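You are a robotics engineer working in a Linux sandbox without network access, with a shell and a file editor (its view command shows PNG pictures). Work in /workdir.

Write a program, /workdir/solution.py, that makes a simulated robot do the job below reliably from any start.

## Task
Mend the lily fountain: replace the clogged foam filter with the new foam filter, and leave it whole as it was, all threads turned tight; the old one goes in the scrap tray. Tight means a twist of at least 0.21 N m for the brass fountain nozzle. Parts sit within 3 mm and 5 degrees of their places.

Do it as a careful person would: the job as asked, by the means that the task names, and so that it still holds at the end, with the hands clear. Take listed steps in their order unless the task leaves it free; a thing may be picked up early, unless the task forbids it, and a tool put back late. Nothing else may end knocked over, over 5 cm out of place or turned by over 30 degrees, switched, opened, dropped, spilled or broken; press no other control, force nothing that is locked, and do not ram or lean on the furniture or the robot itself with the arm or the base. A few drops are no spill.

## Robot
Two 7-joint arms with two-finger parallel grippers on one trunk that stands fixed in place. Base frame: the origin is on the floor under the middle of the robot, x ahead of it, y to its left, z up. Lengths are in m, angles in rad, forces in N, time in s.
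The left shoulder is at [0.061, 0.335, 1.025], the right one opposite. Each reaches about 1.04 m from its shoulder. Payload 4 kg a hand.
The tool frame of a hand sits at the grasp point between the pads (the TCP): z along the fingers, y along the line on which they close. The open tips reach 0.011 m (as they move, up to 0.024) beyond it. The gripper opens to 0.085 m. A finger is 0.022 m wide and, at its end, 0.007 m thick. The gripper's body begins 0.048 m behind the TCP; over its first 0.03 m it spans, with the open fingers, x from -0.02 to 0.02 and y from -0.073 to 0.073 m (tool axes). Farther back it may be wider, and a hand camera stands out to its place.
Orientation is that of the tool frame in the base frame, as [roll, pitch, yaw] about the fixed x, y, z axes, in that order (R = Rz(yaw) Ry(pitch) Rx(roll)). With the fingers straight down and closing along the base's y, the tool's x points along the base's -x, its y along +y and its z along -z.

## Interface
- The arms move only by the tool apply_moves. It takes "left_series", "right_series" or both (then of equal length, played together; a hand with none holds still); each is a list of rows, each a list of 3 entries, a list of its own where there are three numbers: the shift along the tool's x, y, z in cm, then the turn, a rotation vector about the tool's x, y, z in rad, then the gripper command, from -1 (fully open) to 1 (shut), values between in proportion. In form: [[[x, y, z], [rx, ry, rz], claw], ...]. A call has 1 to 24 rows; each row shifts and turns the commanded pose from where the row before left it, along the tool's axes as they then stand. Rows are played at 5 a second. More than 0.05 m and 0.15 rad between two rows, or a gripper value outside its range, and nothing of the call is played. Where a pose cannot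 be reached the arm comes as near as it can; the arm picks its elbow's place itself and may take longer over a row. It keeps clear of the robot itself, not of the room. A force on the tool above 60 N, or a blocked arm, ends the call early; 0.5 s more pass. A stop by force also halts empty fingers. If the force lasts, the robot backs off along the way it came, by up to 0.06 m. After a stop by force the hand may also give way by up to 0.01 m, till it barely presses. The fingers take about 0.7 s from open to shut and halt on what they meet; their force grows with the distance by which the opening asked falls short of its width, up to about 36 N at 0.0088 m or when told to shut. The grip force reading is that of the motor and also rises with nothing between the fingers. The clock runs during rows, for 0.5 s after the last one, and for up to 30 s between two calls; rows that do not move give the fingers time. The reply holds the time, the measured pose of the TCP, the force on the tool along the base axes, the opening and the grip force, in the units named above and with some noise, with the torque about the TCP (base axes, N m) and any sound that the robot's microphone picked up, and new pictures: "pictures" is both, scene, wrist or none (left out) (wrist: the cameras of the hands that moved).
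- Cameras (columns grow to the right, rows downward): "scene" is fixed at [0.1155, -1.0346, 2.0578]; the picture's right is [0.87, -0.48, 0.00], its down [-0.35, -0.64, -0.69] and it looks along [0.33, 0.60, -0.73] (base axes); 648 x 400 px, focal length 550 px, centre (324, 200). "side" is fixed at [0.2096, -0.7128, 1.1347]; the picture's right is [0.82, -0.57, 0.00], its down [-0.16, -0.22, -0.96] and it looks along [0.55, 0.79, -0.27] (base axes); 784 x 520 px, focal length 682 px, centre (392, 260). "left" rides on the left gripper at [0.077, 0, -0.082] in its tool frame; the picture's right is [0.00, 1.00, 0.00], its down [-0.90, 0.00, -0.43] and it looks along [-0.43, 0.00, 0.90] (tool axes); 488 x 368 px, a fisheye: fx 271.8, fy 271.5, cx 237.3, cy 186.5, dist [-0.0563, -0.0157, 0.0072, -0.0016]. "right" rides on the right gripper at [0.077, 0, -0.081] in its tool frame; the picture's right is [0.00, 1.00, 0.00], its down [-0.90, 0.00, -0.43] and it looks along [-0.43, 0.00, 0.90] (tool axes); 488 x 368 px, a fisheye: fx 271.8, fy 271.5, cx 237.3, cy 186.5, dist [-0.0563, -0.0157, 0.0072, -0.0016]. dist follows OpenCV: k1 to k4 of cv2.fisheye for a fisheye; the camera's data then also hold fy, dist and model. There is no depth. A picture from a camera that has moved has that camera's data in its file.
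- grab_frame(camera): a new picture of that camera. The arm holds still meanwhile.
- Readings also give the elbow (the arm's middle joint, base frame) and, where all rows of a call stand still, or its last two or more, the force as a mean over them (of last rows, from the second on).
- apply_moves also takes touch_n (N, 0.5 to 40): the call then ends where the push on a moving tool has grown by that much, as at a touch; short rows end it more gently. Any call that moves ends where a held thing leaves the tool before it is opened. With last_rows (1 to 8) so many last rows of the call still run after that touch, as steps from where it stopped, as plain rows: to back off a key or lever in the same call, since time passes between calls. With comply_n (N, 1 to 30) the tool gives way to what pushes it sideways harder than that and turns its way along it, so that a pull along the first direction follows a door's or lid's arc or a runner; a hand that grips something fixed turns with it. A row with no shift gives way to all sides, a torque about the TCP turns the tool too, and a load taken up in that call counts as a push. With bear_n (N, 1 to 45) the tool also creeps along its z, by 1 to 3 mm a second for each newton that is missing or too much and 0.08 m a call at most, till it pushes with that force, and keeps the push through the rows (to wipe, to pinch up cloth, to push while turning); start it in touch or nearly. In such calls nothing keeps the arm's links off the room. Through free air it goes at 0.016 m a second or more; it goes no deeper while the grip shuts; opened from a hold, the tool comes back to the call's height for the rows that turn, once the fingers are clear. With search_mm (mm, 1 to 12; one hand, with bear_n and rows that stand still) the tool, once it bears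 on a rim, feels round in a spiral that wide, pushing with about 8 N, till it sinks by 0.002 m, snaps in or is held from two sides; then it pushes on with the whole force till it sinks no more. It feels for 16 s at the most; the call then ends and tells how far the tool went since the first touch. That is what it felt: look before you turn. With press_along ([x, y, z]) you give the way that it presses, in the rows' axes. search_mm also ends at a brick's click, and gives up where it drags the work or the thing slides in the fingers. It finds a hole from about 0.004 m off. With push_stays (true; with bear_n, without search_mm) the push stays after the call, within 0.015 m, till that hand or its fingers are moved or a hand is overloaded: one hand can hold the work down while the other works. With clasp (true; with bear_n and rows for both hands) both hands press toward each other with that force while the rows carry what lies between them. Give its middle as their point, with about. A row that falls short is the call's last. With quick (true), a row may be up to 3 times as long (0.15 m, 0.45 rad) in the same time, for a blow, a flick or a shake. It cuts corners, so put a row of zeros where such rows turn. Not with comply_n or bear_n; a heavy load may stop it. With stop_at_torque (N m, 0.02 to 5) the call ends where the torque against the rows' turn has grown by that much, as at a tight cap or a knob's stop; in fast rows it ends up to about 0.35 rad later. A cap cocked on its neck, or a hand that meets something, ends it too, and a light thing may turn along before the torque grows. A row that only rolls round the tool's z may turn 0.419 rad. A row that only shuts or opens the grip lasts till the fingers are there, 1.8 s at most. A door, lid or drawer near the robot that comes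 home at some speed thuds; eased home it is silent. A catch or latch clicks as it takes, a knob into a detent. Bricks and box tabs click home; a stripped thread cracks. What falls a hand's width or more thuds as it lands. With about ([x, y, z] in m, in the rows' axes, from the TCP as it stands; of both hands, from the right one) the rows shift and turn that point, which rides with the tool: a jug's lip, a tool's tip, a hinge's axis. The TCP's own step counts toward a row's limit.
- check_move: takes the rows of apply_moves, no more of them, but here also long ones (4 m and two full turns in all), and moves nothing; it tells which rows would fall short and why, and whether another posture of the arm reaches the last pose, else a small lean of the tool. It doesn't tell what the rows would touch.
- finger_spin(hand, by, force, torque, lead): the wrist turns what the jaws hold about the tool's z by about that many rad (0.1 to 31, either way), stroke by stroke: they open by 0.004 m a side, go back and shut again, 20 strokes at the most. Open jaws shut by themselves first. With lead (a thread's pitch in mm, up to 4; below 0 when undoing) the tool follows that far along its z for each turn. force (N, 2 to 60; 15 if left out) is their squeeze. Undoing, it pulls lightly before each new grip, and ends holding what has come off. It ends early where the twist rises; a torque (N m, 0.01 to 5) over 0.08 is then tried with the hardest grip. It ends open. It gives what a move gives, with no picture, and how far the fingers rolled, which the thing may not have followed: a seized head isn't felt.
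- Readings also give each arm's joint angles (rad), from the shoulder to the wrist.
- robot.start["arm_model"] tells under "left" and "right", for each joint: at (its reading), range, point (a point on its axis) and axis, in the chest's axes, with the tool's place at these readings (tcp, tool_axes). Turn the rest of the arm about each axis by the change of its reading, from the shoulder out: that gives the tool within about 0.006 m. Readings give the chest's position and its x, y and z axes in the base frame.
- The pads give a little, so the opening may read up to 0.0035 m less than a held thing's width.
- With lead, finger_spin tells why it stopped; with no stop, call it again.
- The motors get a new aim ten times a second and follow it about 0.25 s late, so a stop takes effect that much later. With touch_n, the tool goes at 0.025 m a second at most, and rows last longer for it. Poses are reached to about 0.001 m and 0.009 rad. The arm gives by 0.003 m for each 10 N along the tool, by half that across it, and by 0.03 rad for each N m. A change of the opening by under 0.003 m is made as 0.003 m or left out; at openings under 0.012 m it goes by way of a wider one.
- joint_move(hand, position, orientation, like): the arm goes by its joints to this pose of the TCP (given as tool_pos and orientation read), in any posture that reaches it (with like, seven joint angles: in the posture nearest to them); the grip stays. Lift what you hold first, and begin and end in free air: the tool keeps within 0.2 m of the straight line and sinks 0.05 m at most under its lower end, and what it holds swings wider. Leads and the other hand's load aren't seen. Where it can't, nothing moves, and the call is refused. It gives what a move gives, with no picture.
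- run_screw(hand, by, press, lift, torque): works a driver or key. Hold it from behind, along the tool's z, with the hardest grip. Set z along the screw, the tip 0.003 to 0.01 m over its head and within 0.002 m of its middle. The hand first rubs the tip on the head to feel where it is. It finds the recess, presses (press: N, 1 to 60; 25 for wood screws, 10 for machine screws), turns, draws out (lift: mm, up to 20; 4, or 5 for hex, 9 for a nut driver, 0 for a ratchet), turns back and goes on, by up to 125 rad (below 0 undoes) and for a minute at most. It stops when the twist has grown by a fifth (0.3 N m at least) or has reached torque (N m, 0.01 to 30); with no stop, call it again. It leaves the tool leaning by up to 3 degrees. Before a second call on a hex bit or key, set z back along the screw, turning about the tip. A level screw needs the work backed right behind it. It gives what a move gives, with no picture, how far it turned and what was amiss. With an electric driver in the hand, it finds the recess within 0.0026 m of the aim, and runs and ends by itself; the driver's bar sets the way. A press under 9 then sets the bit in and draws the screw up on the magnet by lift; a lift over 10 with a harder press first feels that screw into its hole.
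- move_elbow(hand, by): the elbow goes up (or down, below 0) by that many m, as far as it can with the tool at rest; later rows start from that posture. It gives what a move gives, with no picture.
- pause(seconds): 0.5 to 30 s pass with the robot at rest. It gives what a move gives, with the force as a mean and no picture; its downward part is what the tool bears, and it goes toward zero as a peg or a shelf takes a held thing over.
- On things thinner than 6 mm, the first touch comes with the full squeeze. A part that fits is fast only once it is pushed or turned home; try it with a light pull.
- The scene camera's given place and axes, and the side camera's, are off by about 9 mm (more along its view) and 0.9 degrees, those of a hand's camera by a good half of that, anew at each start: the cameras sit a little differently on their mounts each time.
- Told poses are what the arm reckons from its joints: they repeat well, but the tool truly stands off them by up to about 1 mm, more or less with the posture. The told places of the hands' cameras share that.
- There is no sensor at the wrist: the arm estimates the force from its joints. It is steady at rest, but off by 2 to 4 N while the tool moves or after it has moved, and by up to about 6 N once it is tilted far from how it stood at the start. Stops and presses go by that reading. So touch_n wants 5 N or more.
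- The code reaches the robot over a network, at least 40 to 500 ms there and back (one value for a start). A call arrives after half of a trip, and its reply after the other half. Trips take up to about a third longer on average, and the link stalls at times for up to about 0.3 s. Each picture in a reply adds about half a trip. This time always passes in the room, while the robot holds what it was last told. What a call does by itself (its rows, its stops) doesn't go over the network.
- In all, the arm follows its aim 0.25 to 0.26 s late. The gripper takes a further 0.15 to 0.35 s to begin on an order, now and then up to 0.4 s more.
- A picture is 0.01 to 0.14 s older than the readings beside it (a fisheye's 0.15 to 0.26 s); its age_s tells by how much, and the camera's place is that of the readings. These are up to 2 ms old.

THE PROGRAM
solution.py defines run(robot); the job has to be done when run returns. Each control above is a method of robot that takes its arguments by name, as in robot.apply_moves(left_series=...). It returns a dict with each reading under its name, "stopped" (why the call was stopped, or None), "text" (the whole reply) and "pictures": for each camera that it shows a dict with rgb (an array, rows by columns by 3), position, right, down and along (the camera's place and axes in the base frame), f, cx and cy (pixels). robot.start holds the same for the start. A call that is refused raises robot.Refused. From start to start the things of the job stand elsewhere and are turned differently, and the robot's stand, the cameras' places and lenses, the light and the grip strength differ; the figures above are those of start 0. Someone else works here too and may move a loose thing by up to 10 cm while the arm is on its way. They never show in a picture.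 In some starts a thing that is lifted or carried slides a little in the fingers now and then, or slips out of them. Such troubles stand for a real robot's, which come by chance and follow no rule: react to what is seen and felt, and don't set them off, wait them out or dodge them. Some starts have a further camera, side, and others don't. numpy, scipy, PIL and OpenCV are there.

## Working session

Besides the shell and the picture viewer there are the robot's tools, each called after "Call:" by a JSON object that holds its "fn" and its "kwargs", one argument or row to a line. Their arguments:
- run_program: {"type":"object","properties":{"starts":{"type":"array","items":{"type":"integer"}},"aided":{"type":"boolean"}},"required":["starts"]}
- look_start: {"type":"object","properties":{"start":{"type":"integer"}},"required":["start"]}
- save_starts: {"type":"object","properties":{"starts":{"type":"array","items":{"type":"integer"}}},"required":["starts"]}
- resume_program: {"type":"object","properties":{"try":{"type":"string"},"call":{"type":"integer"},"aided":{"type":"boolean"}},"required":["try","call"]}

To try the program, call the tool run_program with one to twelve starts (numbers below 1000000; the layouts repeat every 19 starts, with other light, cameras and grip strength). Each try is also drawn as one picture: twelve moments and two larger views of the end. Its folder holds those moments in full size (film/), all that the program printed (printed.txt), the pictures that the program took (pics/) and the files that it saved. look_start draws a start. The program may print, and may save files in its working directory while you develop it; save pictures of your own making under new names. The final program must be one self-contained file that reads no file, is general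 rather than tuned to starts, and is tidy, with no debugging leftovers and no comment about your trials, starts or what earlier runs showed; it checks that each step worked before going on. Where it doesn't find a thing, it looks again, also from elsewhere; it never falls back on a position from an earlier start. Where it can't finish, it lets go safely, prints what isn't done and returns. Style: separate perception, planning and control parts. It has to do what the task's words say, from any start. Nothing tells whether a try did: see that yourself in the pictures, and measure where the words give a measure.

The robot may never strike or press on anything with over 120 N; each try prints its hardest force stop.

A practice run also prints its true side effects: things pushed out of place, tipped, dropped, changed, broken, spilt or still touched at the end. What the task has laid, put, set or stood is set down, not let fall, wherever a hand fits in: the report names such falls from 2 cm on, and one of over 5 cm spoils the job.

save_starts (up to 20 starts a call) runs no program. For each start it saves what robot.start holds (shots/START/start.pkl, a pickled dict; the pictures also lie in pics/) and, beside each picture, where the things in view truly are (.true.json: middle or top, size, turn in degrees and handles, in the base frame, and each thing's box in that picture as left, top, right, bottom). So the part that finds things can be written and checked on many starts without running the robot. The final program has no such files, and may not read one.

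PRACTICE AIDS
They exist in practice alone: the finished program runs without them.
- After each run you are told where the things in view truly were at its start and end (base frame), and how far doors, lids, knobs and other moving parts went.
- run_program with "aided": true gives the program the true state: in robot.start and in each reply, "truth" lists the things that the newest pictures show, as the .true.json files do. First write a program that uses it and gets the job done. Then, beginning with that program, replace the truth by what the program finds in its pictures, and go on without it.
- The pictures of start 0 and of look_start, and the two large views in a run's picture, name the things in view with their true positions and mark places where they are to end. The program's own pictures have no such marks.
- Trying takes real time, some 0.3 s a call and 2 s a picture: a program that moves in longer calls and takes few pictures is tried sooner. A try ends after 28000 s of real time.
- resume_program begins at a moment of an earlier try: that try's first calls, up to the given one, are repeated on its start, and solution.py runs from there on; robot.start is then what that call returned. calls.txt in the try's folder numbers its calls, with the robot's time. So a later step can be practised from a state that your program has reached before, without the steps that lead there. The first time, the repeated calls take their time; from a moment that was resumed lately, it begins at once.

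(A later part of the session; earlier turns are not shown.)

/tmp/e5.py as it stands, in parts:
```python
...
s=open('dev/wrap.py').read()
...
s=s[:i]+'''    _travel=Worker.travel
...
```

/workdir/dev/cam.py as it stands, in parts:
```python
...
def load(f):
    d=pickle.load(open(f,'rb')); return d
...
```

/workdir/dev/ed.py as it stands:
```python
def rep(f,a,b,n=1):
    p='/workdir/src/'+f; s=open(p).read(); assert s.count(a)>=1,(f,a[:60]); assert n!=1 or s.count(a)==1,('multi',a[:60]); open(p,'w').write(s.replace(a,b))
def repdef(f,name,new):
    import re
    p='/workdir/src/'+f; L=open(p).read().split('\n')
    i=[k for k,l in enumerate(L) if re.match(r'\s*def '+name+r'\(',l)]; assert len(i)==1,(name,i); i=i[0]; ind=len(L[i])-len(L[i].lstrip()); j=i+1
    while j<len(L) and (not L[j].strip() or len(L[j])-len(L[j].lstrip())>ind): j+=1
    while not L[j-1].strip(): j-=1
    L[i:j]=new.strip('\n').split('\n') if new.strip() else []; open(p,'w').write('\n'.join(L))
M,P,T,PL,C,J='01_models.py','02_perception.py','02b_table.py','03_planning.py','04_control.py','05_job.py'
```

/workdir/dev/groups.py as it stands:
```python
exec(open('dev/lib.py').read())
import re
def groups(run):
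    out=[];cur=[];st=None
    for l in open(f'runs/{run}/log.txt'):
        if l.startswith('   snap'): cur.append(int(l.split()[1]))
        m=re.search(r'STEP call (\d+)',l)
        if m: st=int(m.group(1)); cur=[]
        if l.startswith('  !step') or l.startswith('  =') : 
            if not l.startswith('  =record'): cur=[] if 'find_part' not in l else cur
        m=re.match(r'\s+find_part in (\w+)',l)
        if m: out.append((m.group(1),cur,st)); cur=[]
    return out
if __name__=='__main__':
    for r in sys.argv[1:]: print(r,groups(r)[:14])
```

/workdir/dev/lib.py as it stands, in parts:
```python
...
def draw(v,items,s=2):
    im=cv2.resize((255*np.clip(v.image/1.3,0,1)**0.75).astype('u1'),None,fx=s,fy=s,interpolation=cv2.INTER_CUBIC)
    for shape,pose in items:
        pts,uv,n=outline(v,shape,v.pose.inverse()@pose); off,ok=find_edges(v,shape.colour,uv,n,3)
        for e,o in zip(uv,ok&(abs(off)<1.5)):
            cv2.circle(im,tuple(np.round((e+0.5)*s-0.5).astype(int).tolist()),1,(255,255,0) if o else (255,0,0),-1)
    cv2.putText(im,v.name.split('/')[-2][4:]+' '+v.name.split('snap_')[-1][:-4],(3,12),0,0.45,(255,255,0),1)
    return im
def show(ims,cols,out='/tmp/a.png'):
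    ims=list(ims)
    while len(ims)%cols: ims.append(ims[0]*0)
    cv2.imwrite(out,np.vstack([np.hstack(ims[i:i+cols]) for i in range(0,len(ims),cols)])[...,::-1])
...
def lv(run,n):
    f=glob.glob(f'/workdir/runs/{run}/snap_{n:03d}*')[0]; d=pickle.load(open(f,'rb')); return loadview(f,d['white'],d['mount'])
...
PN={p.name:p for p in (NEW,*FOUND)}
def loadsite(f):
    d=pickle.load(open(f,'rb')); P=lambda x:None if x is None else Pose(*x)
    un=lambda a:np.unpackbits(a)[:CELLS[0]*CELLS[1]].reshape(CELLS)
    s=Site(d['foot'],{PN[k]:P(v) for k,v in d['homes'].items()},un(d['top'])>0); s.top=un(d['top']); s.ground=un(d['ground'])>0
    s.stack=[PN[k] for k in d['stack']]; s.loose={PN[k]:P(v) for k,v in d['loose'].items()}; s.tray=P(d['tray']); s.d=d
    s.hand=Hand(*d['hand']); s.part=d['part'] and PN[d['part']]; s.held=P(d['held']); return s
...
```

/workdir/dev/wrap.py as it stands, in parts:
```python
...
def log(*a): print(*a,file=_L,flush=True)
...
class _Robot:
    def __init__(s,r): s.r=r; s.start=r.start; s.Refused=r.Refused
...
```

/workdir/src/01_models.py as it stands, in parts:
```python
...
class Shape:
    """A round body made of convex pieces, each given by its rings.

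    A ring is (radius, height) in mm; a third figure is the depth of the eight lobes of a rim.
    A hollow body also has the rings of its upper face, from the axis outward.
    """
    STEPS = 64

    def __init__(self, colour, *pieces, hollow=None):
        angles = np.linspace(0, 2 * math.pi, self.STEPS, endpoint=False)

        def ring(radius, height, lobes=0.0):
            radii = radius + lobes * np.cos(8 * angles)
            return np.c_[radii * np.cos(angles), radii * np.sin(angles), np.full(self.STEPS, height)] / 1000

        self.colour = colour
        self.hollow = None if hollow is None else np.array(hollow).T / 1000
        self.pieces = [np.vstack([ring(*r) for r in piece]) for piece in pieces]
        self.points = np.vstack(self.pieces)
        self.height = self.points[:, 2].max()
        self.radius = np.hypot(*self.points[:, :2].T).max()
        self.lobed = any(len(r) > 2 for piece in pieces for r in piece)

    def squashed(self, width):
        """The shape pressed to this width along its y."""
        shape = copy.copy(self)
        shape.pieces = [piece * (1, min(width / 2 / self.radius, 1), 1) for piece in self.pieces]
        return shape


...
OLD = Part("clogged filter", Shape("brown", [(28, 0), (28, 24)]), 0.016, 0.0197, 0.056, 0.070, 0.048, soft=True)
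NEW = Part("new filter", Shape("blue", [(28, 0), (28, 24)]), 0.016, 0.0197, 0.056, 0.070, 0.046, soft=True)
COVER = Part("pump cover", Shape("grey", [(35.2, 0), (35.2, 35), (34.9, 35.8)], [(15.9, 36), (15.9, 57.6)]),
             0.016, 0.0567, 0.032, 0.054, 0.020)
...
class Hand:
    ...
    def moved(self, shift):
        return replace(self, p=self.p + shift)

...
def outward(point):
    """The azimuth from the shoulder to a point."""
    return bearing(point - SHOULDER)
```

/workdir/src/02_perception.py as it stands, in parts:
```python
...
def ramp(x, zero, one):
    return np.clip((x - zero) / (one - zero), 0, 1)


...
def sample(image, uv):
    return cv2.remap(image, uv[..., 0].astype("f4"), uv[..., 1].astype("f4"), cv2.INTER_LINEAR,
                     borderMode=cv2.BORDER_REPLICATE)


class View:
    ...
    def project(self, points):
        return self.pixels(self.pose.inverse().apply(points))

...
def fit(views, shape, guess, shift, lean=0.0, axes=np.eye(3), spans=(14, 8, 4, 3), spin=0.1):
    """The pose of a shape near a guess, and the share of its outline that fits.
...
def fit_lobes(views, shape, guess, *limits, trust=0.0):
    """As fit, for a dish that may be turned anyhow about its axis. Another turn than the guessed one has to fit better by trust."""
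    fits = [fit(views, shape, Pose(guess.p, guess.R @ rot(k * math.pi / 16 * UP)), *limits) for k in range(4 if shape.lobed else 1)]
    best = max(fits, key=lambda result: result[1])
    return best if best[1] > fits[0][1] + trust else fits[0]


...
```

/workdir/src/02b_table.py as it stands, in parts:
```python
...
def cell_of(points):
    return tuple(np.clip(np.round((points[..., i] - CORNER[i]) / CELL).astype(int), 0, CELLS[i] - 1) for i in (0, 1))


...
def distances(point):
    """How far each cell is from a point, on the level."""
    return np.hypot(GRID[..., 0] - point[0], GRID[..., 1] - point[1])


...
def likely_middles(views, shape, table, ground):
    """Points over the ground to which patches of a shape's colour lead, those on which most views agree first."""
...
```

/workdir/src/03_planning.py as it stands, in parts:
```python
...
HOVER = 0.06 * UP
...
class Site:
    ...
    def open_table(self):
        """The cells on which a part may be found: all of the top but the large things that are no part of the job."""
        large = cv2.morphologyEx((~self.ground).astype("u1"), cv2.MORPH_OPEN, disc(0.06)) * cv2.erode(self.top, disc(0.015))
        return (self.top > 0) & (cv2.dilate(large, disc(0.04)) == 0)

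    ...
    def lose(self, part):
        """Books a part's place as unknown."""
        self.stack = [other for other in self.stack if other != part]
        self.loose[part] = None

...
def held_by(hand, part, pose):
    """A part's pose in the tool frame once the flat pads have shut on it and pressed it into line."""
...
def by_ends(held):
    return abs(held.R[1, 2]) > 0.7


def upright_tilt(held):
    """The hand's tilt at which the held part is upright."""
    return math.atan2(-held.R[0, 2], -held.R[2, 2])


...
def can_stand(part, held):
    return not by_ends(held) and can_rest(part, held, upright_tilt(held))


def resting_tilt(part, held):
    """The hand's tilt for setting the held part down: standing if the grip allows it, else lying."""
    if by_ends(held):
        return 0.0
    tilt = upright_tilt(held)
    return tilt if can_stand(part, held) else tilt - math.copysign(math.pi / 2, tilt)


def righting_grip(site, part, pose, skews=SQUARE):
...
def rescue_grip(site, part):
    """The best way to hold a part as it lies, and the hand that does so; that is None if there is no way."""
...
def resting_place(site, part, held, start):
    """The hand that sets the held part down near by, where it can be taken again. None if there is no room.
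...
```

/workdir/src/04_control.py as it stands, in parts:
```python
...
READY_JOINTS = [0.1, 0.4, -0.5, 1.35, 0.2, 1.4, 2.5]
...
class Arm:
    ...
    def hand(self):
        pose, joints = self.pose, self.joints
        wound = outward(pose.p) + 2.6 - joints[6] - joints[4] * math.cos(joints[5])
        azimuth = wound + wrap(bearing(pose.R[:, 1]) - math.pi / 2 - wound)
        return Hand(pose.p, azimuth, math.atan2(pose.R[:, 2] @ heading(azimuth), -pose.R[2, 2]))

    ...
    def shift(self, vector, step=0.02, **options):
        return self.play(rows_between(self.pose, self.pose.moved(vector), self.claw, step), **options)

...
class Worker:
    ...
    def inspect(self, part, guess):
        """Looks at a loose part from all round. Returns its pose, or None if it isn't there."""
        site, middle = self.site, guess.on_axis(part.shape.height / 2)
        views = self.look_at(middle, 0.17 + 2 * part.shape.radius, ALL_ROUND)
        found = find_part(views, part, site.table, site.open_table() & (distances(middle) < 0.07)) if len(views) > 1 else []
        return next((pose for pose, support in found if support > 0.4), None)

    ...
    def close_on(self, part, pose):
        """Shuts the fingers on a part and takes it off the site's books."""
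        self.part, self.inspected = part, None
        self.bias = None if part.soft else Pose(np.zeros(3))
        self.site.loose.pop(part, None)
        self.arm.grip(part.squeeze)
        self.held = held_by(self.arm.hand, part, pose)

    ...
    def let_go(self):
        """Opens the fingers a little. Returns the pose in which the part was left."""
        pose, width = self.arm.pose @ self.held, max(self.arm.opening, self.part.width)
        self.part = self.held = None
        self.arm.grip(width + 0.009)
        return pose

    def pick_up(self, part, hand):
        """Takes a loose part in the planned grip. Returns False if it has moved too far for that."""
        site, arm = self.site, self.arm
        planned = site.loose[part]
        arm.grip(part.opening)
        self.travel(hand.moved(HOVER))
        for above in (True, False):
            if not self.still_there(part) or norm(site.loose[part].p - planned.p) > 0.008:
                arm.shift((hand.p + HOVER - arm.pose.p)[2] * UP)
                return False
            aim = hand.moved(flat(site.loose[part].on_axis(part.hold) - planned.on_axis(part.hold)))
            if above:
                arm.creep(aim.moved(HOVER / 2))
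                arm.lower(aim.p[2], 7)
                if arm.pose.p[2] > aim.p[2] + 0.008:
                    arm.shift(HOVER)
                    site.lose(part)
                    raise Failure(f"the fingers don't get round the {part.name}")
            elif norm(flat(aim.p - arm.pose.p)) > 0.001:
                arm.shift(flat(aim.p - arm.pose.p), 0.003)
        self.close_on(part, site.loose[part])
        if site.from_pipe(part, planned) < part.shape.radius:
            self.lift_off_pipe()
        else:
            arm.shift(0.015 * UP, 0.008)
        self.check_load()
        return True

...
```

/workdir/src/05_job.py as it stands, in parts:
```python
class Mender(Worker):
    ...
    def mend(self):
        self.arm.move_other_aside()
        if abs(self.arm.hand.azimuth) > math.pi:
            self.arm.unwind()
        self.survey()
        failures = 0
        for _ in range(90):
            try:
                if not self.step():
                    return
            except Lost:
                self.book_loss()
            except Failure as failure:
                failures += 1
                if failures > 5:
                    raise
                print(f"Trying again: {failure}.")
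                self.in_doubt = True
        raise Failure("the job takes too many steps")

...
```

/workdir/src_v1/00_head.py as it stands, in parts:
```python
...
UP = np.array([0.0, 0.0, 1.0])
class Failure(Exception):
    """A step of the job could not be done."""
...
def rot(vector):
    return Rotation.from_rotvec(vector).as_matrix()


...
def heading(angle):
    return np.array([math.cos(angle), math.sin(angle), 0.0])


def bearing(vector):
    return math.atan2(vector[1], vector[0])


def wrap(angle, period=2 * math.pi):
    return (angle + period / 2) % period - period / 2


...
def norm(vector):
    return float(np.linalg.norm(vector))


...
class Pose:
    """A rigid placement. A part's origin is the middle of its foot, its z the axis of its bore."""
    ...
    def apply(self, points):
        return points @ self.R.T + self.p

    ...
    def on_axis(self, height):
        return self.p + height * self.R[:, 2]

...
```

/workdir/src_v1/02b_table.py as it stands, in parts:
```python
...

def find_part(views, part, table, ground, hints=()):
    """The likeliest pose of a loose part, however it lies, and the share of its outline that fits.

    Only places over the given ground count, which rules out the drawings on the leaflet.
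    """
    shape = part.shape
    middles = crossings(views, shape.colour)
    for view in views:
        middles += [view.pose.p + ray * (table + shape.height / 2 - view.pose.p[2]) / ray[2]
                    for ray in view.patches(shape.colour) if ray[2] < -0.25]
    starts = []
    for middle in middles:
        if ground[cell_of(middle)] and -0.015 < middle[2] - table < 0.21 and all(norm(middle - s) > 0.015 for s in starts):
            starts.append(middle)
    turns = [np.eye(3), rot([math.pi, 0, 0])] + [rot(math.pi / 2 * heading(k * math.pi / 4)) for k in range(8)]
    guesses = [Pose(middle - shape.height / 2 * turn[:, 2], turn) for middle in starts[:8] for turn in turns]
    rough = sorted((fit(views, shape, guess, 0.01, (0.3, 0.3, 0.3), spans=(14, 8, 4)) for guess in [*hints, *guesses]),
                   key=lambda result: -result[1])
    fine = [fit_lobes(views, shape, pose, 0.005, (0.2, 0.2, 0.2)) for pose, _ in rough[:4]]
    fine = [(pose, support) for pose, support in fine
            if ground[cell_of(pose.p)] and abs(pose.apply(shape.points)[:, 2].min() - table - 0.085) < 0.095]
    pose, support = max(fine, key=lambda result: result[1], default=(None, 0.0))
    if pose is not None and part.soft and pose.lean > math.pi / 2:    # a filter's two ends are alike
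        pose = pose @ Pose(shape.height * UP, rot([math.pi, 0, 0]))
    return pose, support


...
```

View /tmp/a.png

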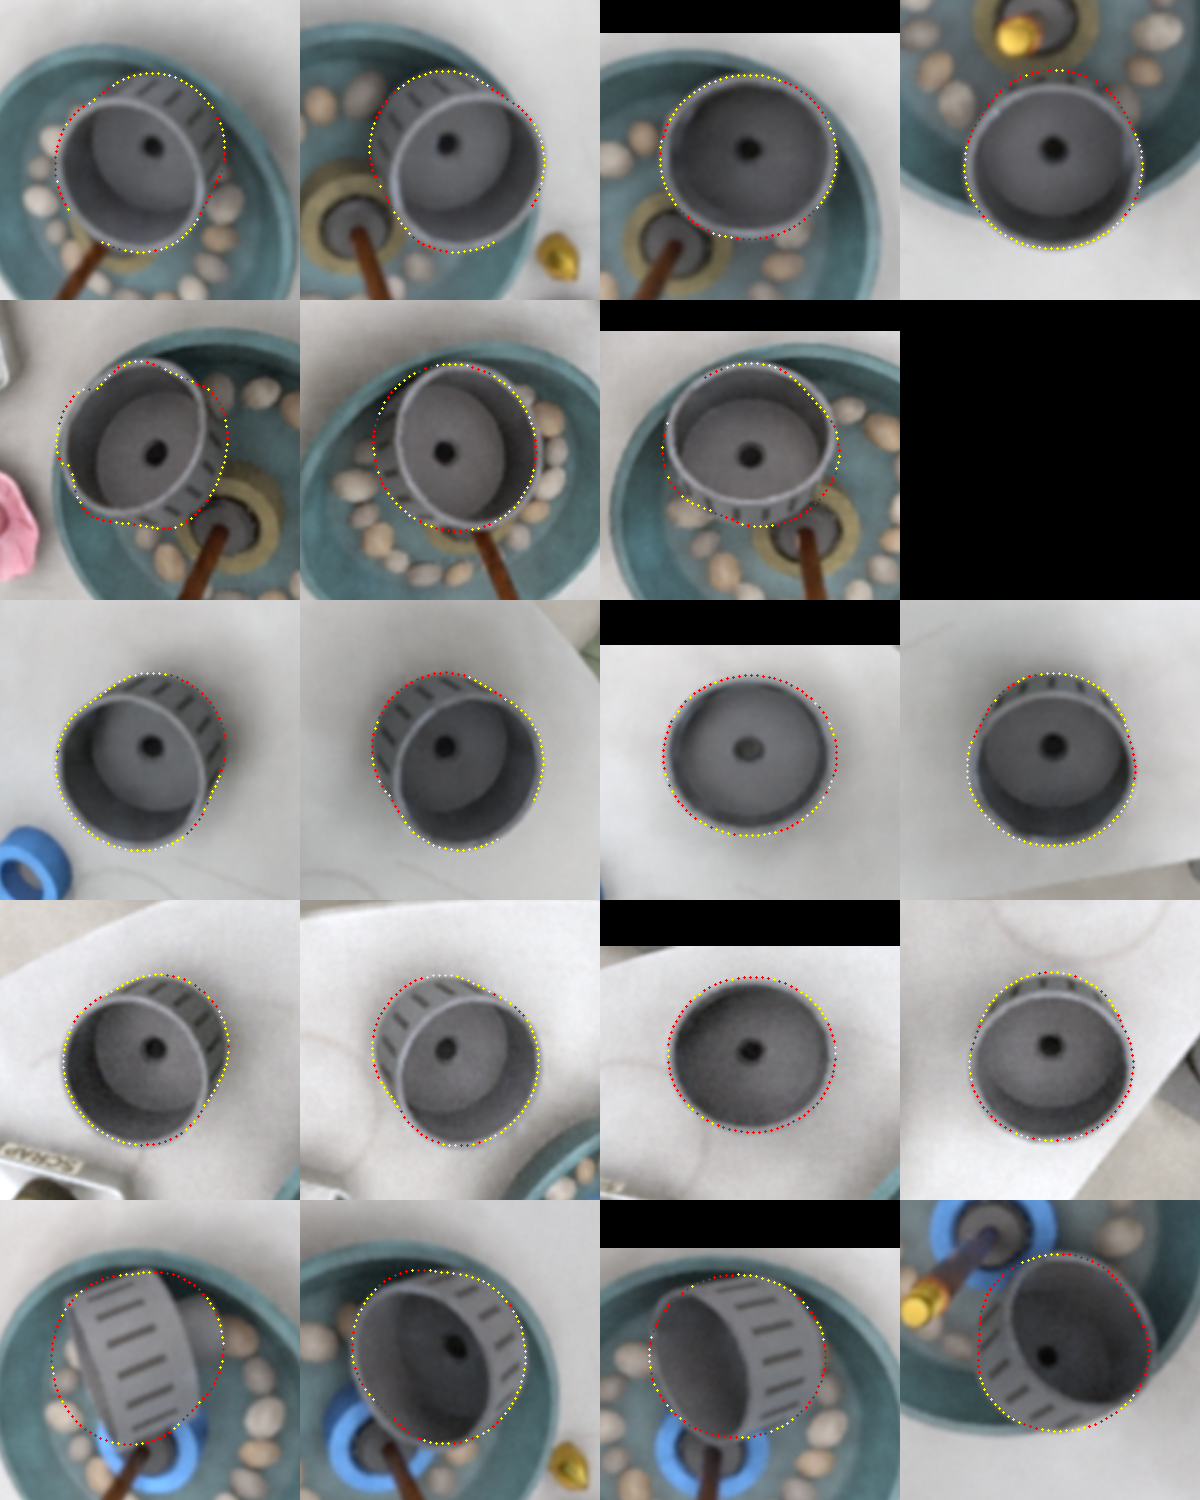

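```bash
cd /workdir; export OMP_NUM_THREADS=1; python3 - <<'E'
exec(open('dev/ed.py').read())
rep(M,'''    A hollow body also has the rings of its upper face, from the axis outward.
''','''    A hollow body also has the rings of its upper face, from the axis outward. The mouths are
    the heights at which a dark bore shows from below and from above.
''')
rep(M,'def __init__(self, colour, *pieces, hollow=None):','def __init__(self, colour, *pieces, hollow=None, mouths=None):')
rep(M,'''        self.pieces = [np.vstack''','''        self.mouths = None if mouths is None else np.array(mouths) / 1000
        self.pieces = [np.vstack''')
rep(M,'''        self.lobed = any''','''        widest = max(self.pieces, key=lambda piece: piece[:, 0].max())
        self.bulk = (widest[:, 2].min() + widest[:, 2].max()) / 2    # the height about which most of it lies
        self.lobed = any''')
rep(M,'''[(15.9, 36), (15.9, 57.6)]),''','''[(15.9, 36), (15.9, 57.6)], mouths=(33, 57.6)),''')
repdef(T,'find_part','''
def bore_shows(views, shape, pose):
    """How plainly the views show a dark bore where this pose has its mouth, from 0 to 1."""
    if shape.mouths is None:
        return 0.0
    around = np.array([heading(k * math.pi / 4) for k in range(8)])
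    total = 0.0
    for view in views:
        sight = view.pose.p - pose.p
        facing = pose.R[:, 2] @ sight / norm(sight)
        if not -0.7 < facing < 0.4:
            mouth = shape.mouths[int(facing > 0)] * UP
            inner, outer = sample(view.chroma[2], view.project(pose.apply(mouth + np.array([0.003 * around, 0.011 * around]))))
            total += ramp(np.log(np.sort(outer)[1] / inner.min()), 0.1, 0.4)
    return total / len(views)


def find_part(views, part, table, ground):
    """The likely poses of a loose part, however it lies, each with the share of its outline that fits; the best first.

    Only places over the given ground count, which rules out the drawings on the leaflet.
    """
    shape, over = part.shape, rot([math.pi, 0, 0])
    turns = [np.eye(3), over] + [rot(lean * math.pi / 4 * heading(k * math.pi / 4)) for lean in (1, 2, 3) for k in range(8)]

    def lowest(pose):
        return pose.apply(shape.points)[:, 2].min() - table

    def merit(result):
        """A squat part's outline is much the same at two leans and either way up, so other signs count too."""
        pose, support = result
        stance = 0.04 * (abs(pose.R[2, 2]) > 0.99) + 0.06 * (pose.R[2, 2] > 0)
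        return support + stance + 0.4 * bore_shows(views, shape, pose) + 20 * min(lowest(pose) + 0.003, 0)

    def ranked(fits):
        return sorted(((pose, support) for pose, support in fits if ground[cell_of(pose.p)] and -0.008 < lowest(pose) < 0.18),
                      key=merit, reverse=True)

    fits = []
    for middle in likely_middles(views, shape, table, ground)[:5]:
        rough = ranked(fit(views, shape, Pose(middle - shape.bulk * turn[:, 2], turn), 0.01, 0.3, spans=(14, 8, 4)) for turn in turns)
        guesses = [pose for pose, _ in rough[:3]] + [pose @ Pose(2 * shape.bulk * UP, over) for pose, _ in rough[:1]]
        fits += ranked(fit_lobes(views, shape, pose, 0.005, 0.2) for pose in guesses)[:1]
    found = []
    for pose, support in ranked(fits):
        if part in (OLD, NEW) and pose.lean > math.pi / 2:    # a filter's two ends are alike
            pose = pose @ Pose(shape.height * UP, over)
        if all(norm(pose.p - other.p) > 0.05 for other, _ in found):
            found.append((pose, support))
    return found
''')
E
cat > dev/findall.py <<'E'
# find_part on the logged searches and inspections of aided runs
exec(open('dev/groups.py').read().split("if __name__")[0])
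import os
def cases(run,most):
    L=open(f'runs/{run}/log.txt').read().split('\n'); names=[]
    for i,l in enumerate(L):
        if re.match(r'\s+find_part in',l):
            m=next((m for m in (re.match(r'  =inspect (\w+ ?\w*?) (True|False)',x) for x in L[i:i+60]) if m),None); names.append(m and PN[m.group(1)])
    G=[(run,gi,names[gi].name) for gi,g in enumerate(groups(run)) if g[0]!='survey' and names[gi] and len(g[1])>1 and g[2]]
    return G[:most]
def job(args):
    run,gi,name=args; part=PN[name]; t0=time.time()
    kind,ids,st=groups(run)[gi]; s=loadsite(f'runs/{run}/state_{st:03d}.pkl'); views=[lv(run,n) for n in ids]
    t=next((v.truth[part] for v in views[::-1] if part in v.truth),None)
    if t is None: return '-'
    g=s.open_table() if kind=='search' else s.open_table()&(distances(np.array(t['centre']))<0.07)
    f=find_part(views,part,s.table,g)
    if not f: return kind[0]+' none'
    p,u=f[0]; e=1000*norm(p.on_axis(part.shape.height/2)-t['centre'])
    return '%s %s%.1f %.0f/%.0f s%.2f b%.1f %.0fs'%(kind[0],'!!'*int(e>4),e,math.degrees(p.lean),t['tilt'],u,bore_shows(views,part.shape,p),time.time()-t0)
if __name__=='__main__':
    from multiprocessing import Pool
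    runs=[r for r in sorted(os.listdir('runs')) if r[:3] in sys.argv[2:] or r in sys.argv[2:]]
    C_=[cases(r,int(sys.argv[1])) for r in runs]
    with Pool(2) as P_: R=iter(P_.map(job,sum(C_,[]),1))
    for r,c in zip(runs,C_):
        if c: print(r[1:3]+r[9:],*[f'{x[2][:5]} {next(R)} |' for x in c])
E
time python3 dev/findall.py 4 020 018_start13 018_start14
```

```text
1813 pump  s 1.2 61/61 s0.72 b0.3 2s | pump  i 1.3 61/61 s0.59 b0.8 3s | pump  i 1.2 61/61 s0.72 b0.5 3s | pump  s 1.1 61/61 s0.70 b0.5 3s |
1814 pump  s 1.7 93/93 s0.64 b0.6 2s | pump  i 0.6 93/93 s0.63 b0.2 2s | pump  i 0.7 91/93 s0.62 b0.3 1s | pump  s 0.8 93/93 s0.65 b0.2 3s |
201 nozzl s 1.5 127/124 s0.97 b0.0 1s | nozzl i 1.1 125/124 s0.93 b0.0 1s | new f s 1.1 1/0 s0.99 b0.0 0s | new f i 1.1 0/0 s0.99 b0.0 1s |
2013 pump  s 1.1 61/61 s0.73 b0.3 2s | pump  i 1.3 61/61 s0.64 b0.5 3s |
2014 pump  s 1.9 91/94 s0.61 b0.7 2s | pump  i 0.6 94/94 s0.62 b0.2 3s |
2017 pump  s !!4.1 178/180 s0.91 b1.0 2s | pump  i !!4.4 179/180 s0.83 b1.0 3s | pump  s !!4.9 179/180 s0.91 b1.0 2s | pump  i !!4.1 175/180 s0.80 b1.0 3s |
202 pump  s 2.7 158/179 s0.55 b0.6 2s | pump  i 1.1 180/179 s0.59 b1.0 3s | pump  s !!14.9 43/179 s0.61 b0.3 2s | pump  i 1.5 179/179 s0.61 b1.0 2s |
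2021 small s 1.7 1/0 s0.95 b0.0 1s | small i 1.4 0/0 s0.97 b0.0 2s | pump  s !!12.0 18/130 s0.44 b0.4 2s | pump  i 0.6 130/130 s0.71 b0.5 3s |
2025 clogg s 3.7 49/42 s0.84 b0.0 1s | clogg i 1.3 43/42 s0.93 b0.0 1s |
2028 new f - | new f - |
2032 large s 1.2 0/0 s0.90 b0.0 2s | large i 1.2 0/0 s0.96 b0.0 2s | new f s 1.4 24/23 s0.85 b0.0 1s | new f i 1.3 23/23 s0.93 b0.0 1s |
206 pump  s !!10.8 137/142 s0.74 b1.0 2s | pump  i 3.4 140/142 s0.57 b1.0 2s | pump  s !!5.1 137/139 s0.70 b0.7 2s | pump  i 2.1 139/139 s0.72 b0.7 2s |
207 pump  s 2.6 177/180 s0.82 b0.7 2s | pump  i 1.3 179/180 s0.64 b1.0 3s | pump  s 3.2 177/180 s0.79 b0.7 2s | pump  i 1.7 177/180 s0.71 b1.0 3s |
209 pump  s 3.5 1/0 s0.83 b0.6 1s | pump  i 1.9 1/0 s0.83 b1.0 1s |
real	0m44.013s
user	1m26.591s
sys	0m0.252s
```

```bash
cd /workdir; sed -n 1,60p runs/020_start25/log.txt | grep '^#' | sed 's/ F \[.* q / q /; s/  */ /g' | cut -c1-130 | head -24; echo; cat runs/01[4-9]*/log.txt runs/020*/log.txt | grep 'close_on>grip' | sed 's/.* w //' | awk '$1>0.04 && $1<0.06{print $2}' | sort -n | head -5 | tr '\n' ' '; echo; for r in runs/01[459]*_* runs/020*; do python3 - $r <<'E'
import re,sys
q=[[float(x) for x in re.findall(r'-?\d+\.\d*',m)] for m in re.findall(r' q \[([^\]]*)\]',open(sys.argv[1]+'/log.txt').read())]
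if q and (max(abs(a[0]) for a in q)>2.0 or min(a[1] for a in q)<-0.5): print(sys.argv[1][5:],max(abs(a[0]) for a in q),min(a[1] for a in q),q[0],end=' | ')
E
done
```

```text
#1 4s mend>move_other_aside 9 [0.4734, 0.2678, 1.0852] q [ 2.4 -0.8 1.4 1.5 0.8 1.7 2.3] 
#2 5s overview>follow 3 [0.5, 0.3604, 1.0798] q [ 2.2 -0.7 1.4 1.6 0.9 1.6 2.2] 
#5 9s overview>follow 6 [0.49, 0.1197, 1.0914] q [ 2.8 -0.7 1.6 1.4 0.8 1.6 2. ] 
#8 12s overview>follow 6 [0.4764, 0.039, 1.0873] q [ 3.1 -0.8 1.5 1.3 1. 1.7 1.9] 
#11 16s survey>follow 6 [0.6419, 0.1314, 1.0034] q [ 2.9 -1. 1.6 1.3 1.2 1.5 2.1] 
#14 20s survey>follow 11 [0.6528, 0.1296, 0.9932] q [ 3.1 -1.1 1.7 1. 1.3 1.7 1.5] 
#17 24s survey>follow 6 [0.7073, 0.109, 0.9835] q [ 3. -1.1 1.7 1.4 1.6 1.4 1.8] 
#20 31s reach_over_pipe>grip 1 [0.7073, 0.109, 0.9837] q [ 3. -1.1 1.7 1.4 1.6 1.4 1.8] 
#21 32s travel>follow 4 [0.7146, 0.1049, 0.9586] q [ 3. -1.1 1.8 1.6 1.8 1.3 1.6] 
#24 36s creep>follow 6 12 [0.718, 0.107, 0.9379] q [ 3.1 -1.2 1.7 1. 1.4 1.6 2.1] 
#25 40s wind>roll 10 [0.718, 0.1062, 0.9374] q [ 3.1 -1.2 1.7 1. 1.4 1.5 -1.8] 
#28 45s wind>roll 6 [0.7186, 0.1074, 0.9378] q [ 3.1 -1.2 1.6 1. 1.5 1.6 0.4] 
#31 50s wind>roll 6 [0.7176, 0.1069, 0.9376] q [ 3.1 -1.2 1.6 1. 1.5 1.6 2.7] 
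#34 53s creep>follow 3 12 [0.7178, 0.107, 0.9376] q [ 3.1 -1.2 1.6 1. 1.5 1.6 2.7] 
#35 54s creep>follow 3 12 [0.7179, 0.1082, 0.9364] q [ 3.1 -1.2 1.6 1. 1.5 1.6 2.7] 
#36 55s creep>follow 3 12 [0.7179, 0.1082, 0.9367] q [ 3.1 -1.2 1.6 1. 1.5 1.6 2.7] 
#37 56s creep>follow 3 12 [0.7184, 0.1099, 0.9367] q [ 3.1 -1.2 1.6 1. 1.5 1.6 2.7] 
#38 57s creep>follow 3 12 [0.7179, 0.1108, 0.9365] q [ 3.1 -1.2 1.6 1. 1.5 1.6 2.7] 
#39 61s travel>follow 16 [0.5006, 0.3598, 1.0813] q [ 2.2 -0.9 1.2 1.6 1. 1.8 2.1] 
#42 65s travel>follow 10 [0.4904, 0.1202, 1.091] q [ 2.8 -0.8 1.4 1.4 1. 1.7 2. ] 
#45 68s travel>follow 10 [0.4765, 0.04, 1.0876] q [ 3.1 -0.7 1.6 1.3 0.9 1.7 2. ] 
#46 70s unwind>follow 3 [0.4278, 0.0758, 1.0888] q [ 2.9 -0.7 1.5 1.5 0.8 1.6 1.9] 
#47 78s travel>unwind [0.4605, 0.1199, 1.0896] q [ 0.2 0.3 -0.5 1.4 0.2 1.4 2.5] 
#48 80s travel>follow 10 [0.4494, -0.1208, 1.08] q [ 0.7 0.7 -0.5 0.9 0.4 1.6 2.2] 

0.1 0.4 2.2 3.0 3.0 
015_start113 3.1 -1.4 [2.2, -0.7, 1.4, 1.5, 0.7, 1.7, 2.4] | 019_start300 3.1 -1.3 [2.2, -0.6, 1.4, 1.5, 0.6, 1.7, 2.4] | 019_start302 3.1 -1.3 [2.2, -0.5, 1.3, 1.6, 0.5, 1.7, 2.3] | 019_start311 3.1 -1.4 [2.3, -0.7, 1.4, 1.6, 0.7, 1.7, 2.3] | 020_start25 3.1 -1.2 [2.4, -0.8, 1.4, 1.5, 0.8, 1.7, 2.3] | 
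```

```bash
cd /workdir; python3 - <<'E'
import pickle,glob,numpy as np
np.set_printoptions(precision=1,suppress=True,linewidth=200)
R=np.array([0.1, 0.4, -0.5, 1.35, 0.2, 1.4, 2.5]); out=[]
for f in sorted(glob.glob('shots/*/start.pkl')):
    d=pickle.load(open(f,'rb')); q=np.array(d['left_joint angles']); out.append((round(float(abs(q-R).max()),1),f.split('/')[1],q))
out.sort(key=lambda x:x[0]); print([o[0] for o in out])
for o in out[-16::2]: print(o[1],o[2])
E
grep -l 'mend>unwind' runs/0*/log.txt | head -20 | tr '\n' ' '; grep -h -A1 'mend>unwind' runs/019*/log.txt | cut -c1-140 | head -3; grep -h 'close_on>grip' runs/01[4-9]*/log.txt runs/020*/log.txt | awk '{for(i=1;i<=NF;i++) if($i=="w" && $(i+1)>0.04 && $(i+1)<0.06 && $(i+2)<2) print}' | cut -c1-130;  grep -l 'close_on>grip.* w 0.0[45][0-9]* 0\.[0-9] ' runs/0*/log.txt
```

```text
[0.1, 0.1, 0.2, 0.2, 0.2, 0.2, 0.2, 0.2, 0.2, 0.2, 0.3, 0.3, 0.3, 0.3, 0.3, 0.3, 0.3, 0.3, 0.3, 0.3, 0.4, 0.4, 0.4, 0.4, 0.4, 0.4, 0.4, 0.4, 0.4, 0.4, 0.4, 0.6, 0.6, 0.6, 0.8, 0.8, 0.8, 0.8, 0.8, 0.8, 0.9, 0.9, 0.9, 0.9, 0.9, 1.1, 1.1, 1.2, 2.1, 2.2, 2.2, 2.2, 2.2, 2.3, 2.3, 5.1, 5.2, 5.2, 5.3]
221 [-0.8  0.5 -1.3  1.5  0.4  1.5  2.6]
212 [-0.9  0.6 -1.6  1.6  0.6  1.5  2.4]
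8 [-0.8  0.5 -1.7  1.5  0.5  1.6  2.3]
215 [ 2.3 -0.7  1.5  1.6  0.7  1.6  2.4]
222 [ 2.3 -0.8  1.4  1.6  0.8  1.7  2.3]
205 [ 2.4 -0.8  1.4  1.5  0.8  1.8  2.2]
10 [ 0.7  0.4  1.2  1.5 -0.4  1.5 -2.6]
18 [ 0.1  0.3  0.5  1.6 -0.1  1.4 -2.7]
runs/014_start10/log.txt runs/014_start17/log.txt runs/015_start103/log.txt runs/015_start106/log.txt runs/015_start108/log.txt runs/015_start96/log.txt runs/018_start10/log.txt runs/019_start303/log.txt runs/019_start305/log.txt runs/020_start17/log.txt #3 22s mend>unwind [0.4603, 0.1199, 1.0896] F [0.9, 0.4, 0.2] w 0.0853 0.1 q [ 0.1  0.3 -0.5  1.4  0.2  1.4  2.5] 
#4 24s overview>follow 6 [0.4998, 0.3589, 1.081] F [1.2, -0.1, 0.1] w 0.0853 0.2 q [-0.3  0.2 -0.3  1.5  0.1  1.3  2.8] 
--
#189 318s close_on>grip 1 [0.5777, 0.1558, 0.8141] F [2.8, 0.3, -0.1] w 0.0477 0.4 q [ 0.1  0.8  0.   1.7 -0.8  0.8  2. ] stopped 
#226 414s close_on>grip 1 [0.7212, 0.1463, 0.8078] F [-0.8, 1.8, -1.0] w 0.0465 0.1 q [ 0.4  0.8  0.1  1.5 -0.2  0.2  0.1] 
runs/012_start1/log.txt
runs/015_start106/log.txt
runs/015_start97/log.txt
```

```bash
cd /workdir; export OMP_NUM_THREADS=1; python3 - <<'E'
exec(open('dev/ed.py').read())
rep(J,'''        if abs(self.arm.hand.azimuth) > math.pi:
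''','''        if not np.allclose(self.arm.joints, READY_JOINTS, atol=1.5):
''')
repdef(PL,'resting_tilt','''
def resting_tilt(part, held):
    """The hand's tilt for setting the held part down: standing if the grip allows it, else as near to lying as can be."""
    if by_ends(held):
        return 0.0
    tilt = upright_tilt(held)
    return tilt if can_stand(part, held) else float(np.clip(tilt - math.copysign(math.pi / 2, tilt), -0.9, 0.9))
''')
rep(C,'''        self.close_on(part, site.loose[part])
        if site.from_pipe''','''        self.close_on(part, site.loose[part])
        if not arm.feels_load:
            self.let_go()
            arm.shift(HOVER)
            site.lose(part)
            raise Failure(f"the fingers have missed the {part.name}")
        if site.from_pipe''')
E
cat > /tmp/v.py <<'E'
exec(open('dev/groups.py').read().split("if __name__")[0])
def tell(s,part):
  for k in range(4):
    t=time.time(); p=s.loose[part]; way,h=rescue_grip(s,part)
    if h is None: print('none'); return
    held=held_by(h,way,p); print('[%.0f w%.0f sk%.1f t%.2f'%(math.degrees(p.lean),way.width*1000,wrap(h.azimuth-bearing(p.R[:,2]),math.pi),h.tilt),end=' ')
    del s.loose[part]; r=resting_place(s,way,held,h.moved(0.015*UP))
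    if r is None: print('no room'); return
    q=r.pose@held; print('-> t%.2f'%r.tilt,(q.p[:2]*1000).round(),'%.0fs]'%(time.time()-t),end=' '); s.loose[part]=q
    if q.lean<0.1: print('stands'); return
  print()
for run,gi in (('018_start13',7),('018_start14',2),('020_start2',2),('020_start6',2),('020_start7',2),('020_start17',2),('020_start21',4)):
    kind,ids,st=groups(run)[gi]; s=loadsite(f'runs/{run}/state_{st:03d}.pkl'); views=[lv(run,n) for n in ids]
    s.loose[COVER]=find_part(views,COVER,s.table,s.open_table())[0][0]; s.stack=[p for p in s.stack if p is not COVER]; print(run[4:],end=' '); tell(s,COVER)
E
python3 /tmp/v.py
```

```text
start13 [30 w32 sk0.0 t0.00 -> t0.53 [500.  40.] 0s] stands
start14 [38 w32 sk0.0 t0.00 -> t0.66 [720. 380.] 0s] stands
start2 [180 w70 sk-1.4 t0.00 -> t-0.90 [588. 241.] 2s] [128 w70 sk0.0 t0.00 -> t-0.67 [590. 247.] 2s] [90 w32 sk0.0 t0.65 -> t-0.92 [580. 220.] 0s] stands
start6 [140 w70 sk0.0 t0.13 -> t0.90 [535. 365.] 2s] [96 w32 sk0.0 t0.00 -> t0.11 [606. 412.] 0s] [90 w32 sk0.0 t-0.65 -> t0.92 [560. 380.] 0s] stands
start7 [179 w70 sk-1.2 t0.00 -> t-0.90 [489. 441.] 2s] [128 w70 sk0.0 t0.00 -> t-0.66 [498. 443.] 1s] [90 w32 sk0.0 t-0.65 -> t0.92 [480. 420.] 0s] stands
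start17 [177 w70 sk0.0 t0.00 -> t0.90 [417.  58.] 3s] [126 w32 sk0.0 t-0.13 -> t0.49 [487.  31.] 0s] [90 w32 sk0.0 t-0.65 -> t0.92 [460.  40.] 0s] stands
start21 [130 w70 sk0.0 t0.26 -> t-0.44 [608. 227.] 0s] [90 w32 sk0.0 t-0.65 -> t0.92 [580. 220.] 0s] stands
```

```bash
cd /workdir; export OMP_NUM_THREADS=1; cat > /tmp/v.py <<'E'
exec(open('dev/groups.py').read().split("if __name__")[0])
ims=[]
for run,gi in (('018_start13',7),('018_start14',2)):
    kind,ids,st=groups(run)[gi]; s=loadsite(f'runs/{run}/state_{st:03d}.pkl'); views=[lv(run,n) for n in ids]
    f=find_part(views,COVER,s.table,s.open_table()); print(views[0].truth[COVER]['centre'],[((p.on_axis(.029)*1000).round(),round(math.degrees(p.lean)),round(u,2),round(bore_shows(views,COVER.shape,p),2)) for p,u in f])
    for v in views[:3]: ims.append(draw(v,[(COVER.shape,p) for p,u in f[:2]],1))
show(ims,3)
E
python3 /tmp/v.py; python3 dev/findall.py 14 018_start13
```

```text
[0.625, 0.218, 0.794] [(array([622., 219., 804.]), 30, np.float64(0.42), np.float32(0.63)), (array([607., 201., 934.]), 154, np.float64(0.07), np.float32(0.5)), (array([533., 226., 959.]), 39, np.float64(0.2), np.float32(0.0))]
[0.625, 0.055, 0.798] [(array([628.,  52., 813.]), 38, np.float64(0.2), np.float32(0.82)), (array([556.,   7., 876.]), 36, np.float64(0.12), np.float32(0.46)), (array([589., -10., 937.]), 3, np.float64(0.07), np.float32(0.41))]
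1813 pump  s 1.2 61/61 s0.72 b0.3 2s | pump  i 1.3 61/61 s0.59 b0.8 3s | pump  i 1.2 61/61 s0.72 b0.5 3s | pump  s 1.1 61/61 s0.70 b0.5 3s | pump  i 1.5 61/61 s0.63 b0.5 3s | pump  s 2.7 123/125 s0.71 b0.7 2s | pump  i !!10.7 30/125 s0.42 b0.6 3s | pump  s 2.1 122/125 s0.68 b0.7 2s | pump  i !!5.0 41/125 s0.40 b0.7 2s | pump  s 1.9 121/125 s0.67 b0.7 2s | pump  i !!10.5 31/125 s0.40 b0.8 3s | pump  s 2.7 121/125 s0.74 b0.7 2s | pump  i !!11.2 28/125 s0.43 b0.5 3s | pump  s 2.0 122/125 s0.71 b0.7 2s |
```

View /tmp/a.png

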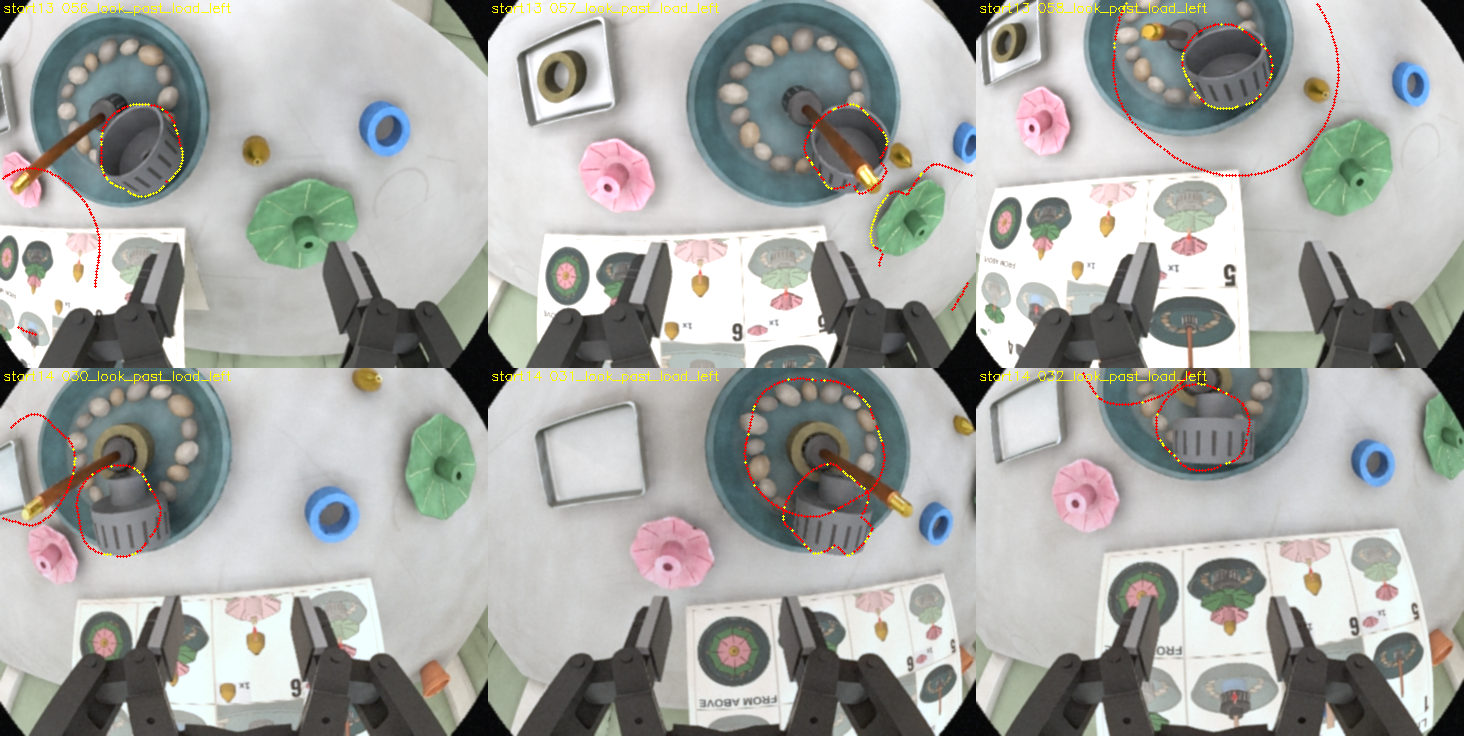

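```bash
cd /workdir; export OMP_NUM_THREADS=1; python3 - <<'E'
exec(open('dev/ed.py').read())
repdef(T,'bore_shows','''
def bore_shows(views, shape, pose):
    """How plainly the views show a dark, round bore where this pose has its mouth, from 0 to 1."""
    if shape.mouths is None:
        return 0.0
    around = np.array([heading(k * math.pi / 12) for k in range(24)])
    total = 0.0
    for view in views:
        sight = view.pose.p - pose.p
        facing = pose.R[:, 2] @ sight / norm(sight)
        if not -0.7 < facing < 0.4:
            mouth = shape.mouths[int(facing > 0)] * UP
            inner, outer = sample(view.chroma[2], view.project(pose.apply(mouth + np.array([0.0025 * around, 0.011 * around]))))
            total += ramp(np.log(outer.min() / np.median(inner)), 0.05, 0.3)
    return total / len(views)
''')
rep(T,'return support + stance + 0.4 * bore_shows(views, shape, pose) + 20','return support * (1 + 0.6 * bore_shows(views, shape, pose)) + stance + 20')
rep(T,'def find_part(views, part, table, ground):','def find_part(views, part, table, ground, hints=()):')
rep(T,'''    fits = []
    for middle in likely''','''    fits = [fit_lobes(views, shape, hint, 0.005, 0.2) for hint in hints]
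    for middle in likely''')
rep(C,'(distances(middle) < 0.07)) if','(distances(middle) < 0.07), [guess]) if')
E
python3 - <<'E'
s=open('dev/findall.py').read()
s=s.replace("    f=find_part(views,part,s.table,g)\n","""    hints=[]
    if kind=='inspect':
        k0,i0,_=next(x for x in groups(run)[gi::-1] if x[0]=='search'); hints=[p for p,u in find_part([lv(run,n) for n in i0],part,s.table,s.open_table())[:1]]
    f=find_part(views,part,s.table,g,hints)
""").replace(" %.0fs'%(kind","'%(kind").replace(",time.time()-t0)",")").replace("f'{x[2][:5]} {next(R)} |'","f'{x[2][0]}{next(R)} |'")
open('dev/findall.py','w').write(s)
E
time python3 dev/findall.py 10 018_start13 018_start14 020_start2 020_start6 020_start21; python3 dev/findall.py 4 020_start7 020_start17 020_start9
```

```text
1813 ps 1.2 60/61 s0.74 b0.3 | pi 1.4 61/61 s0.60 b0.8 | pi 1.2 61/61 s0.72 b0.5 | ps 1.1 61/61 s0.70 b0.5 | pi 1.5 61/61 s0.63 b0.5 | ps 2.8 122/125 s0.69 b0.7 | pi !!21.3 54/125 s0.60 b0.0 | ps 2.1 122/125 s0.68 b0.7 | pi !!19.2 58/125 s0.55 b0.0 | ps 1.9 121/125 s0.67 b0.7 |
1814 ps 1.8 92/93 s0.68 b0.1 | pi 0.6 93/93 s0.65 b0.0 | pi 0.4 93/93 s0.68 b0.0 | ps 0.8 93/93 s0.65 b0.0 | pi 0.8 93/93 s0.71 b0.6 | pi 0.9 93/93 s0.64 b0.0 | ps !!7.3 27/114 s0.40 b0.0 | pi 0.7 115/114 s0.74 b0.0 | ps !!6.5 53/114 s0.28 b0.0 | ps !!9.6 38/114 s0.36 b0.0 |
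202 ps !!16.6 44/179 s0.60 b0.0 | pi 1.1 180/179 s0.59 b1.0 | ps !!14.9 43/179 s0.61 b0.0 | pi 1.5 179/179 s0.61 b1.0 | ps !!14.6 49/179 s0.57 b0.3 | pi 1.0 180/179 s0.57 b1.0 | ps !!13.4 48/179 s0.64 b0.3 | pi 2.9 176/179 s0.58 b1.0 | ps !!14.4 46/179 s0.59 b0.3 | pi 0.9 179/179 s0.59 b1.0 |
2021 ss 1.7 1/0 s0.95 b0.0 | si 1.4 0/0 s0.97 b0.0 | ps !!9.9 20/130 s0.53 b0.0 | pi 0.6 130/130 s0.71 b0.5 | ps 1.7 134/132 s0.63 b0.3 | pi 0.8 133/132 s0.70 b0.3 | ps 0.9 133/132 s0.64 b0.3 | pi 1.4 133/132 s0.66 b0.3 | pi 1.1 133/132 s0.67 b0.7 | ps 3.1 142/144 s0.60 b0.7 |
206 ps !!10.8 137/142 s0.74 b1.0 | pi 3.4 140/142 s0.57 b1.0 | ps !!5.3 137/139 s0.69 b0.7 | pi 2.1 139/139 s0.72 b0.7 | ps !!5.5 137/139 s0.69 b0.7 | pi 2.0 139/139 s0.69 b0.7 | ps !!4.4 132/139 s0.67 b0.7 | pi 2.0 139/139 s0.70 b0.7 | ps !!5.5 134/139 s0.70 b0.7 | pi 1.9 138/139 s0.71 b0.7 |
2017 ps !!4.1 178/180 s0.91 b1.0 | pi !!4.4 179/180 s0.83 b1.0 | ps !!4.9 179/180 s0.91 b0.9 | pi !!4.1 175/180 s0.80 b1.0 |
207 ps 2.6 177/180 s0.82 b0.7 | pi 1.4 177/180 s0.68 b1.0 | ps 3.2 177/180 s0.79 b0.7 | pi 1.7 177/180 s0.71 b1.0 |
209 ps 3.5 1/0 s0.83 b0.5 | pi 1.9 1/0 s0.83 b1.0 |
real	1m29.567s
user	2m53.860s
sys	0m0.566s
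```

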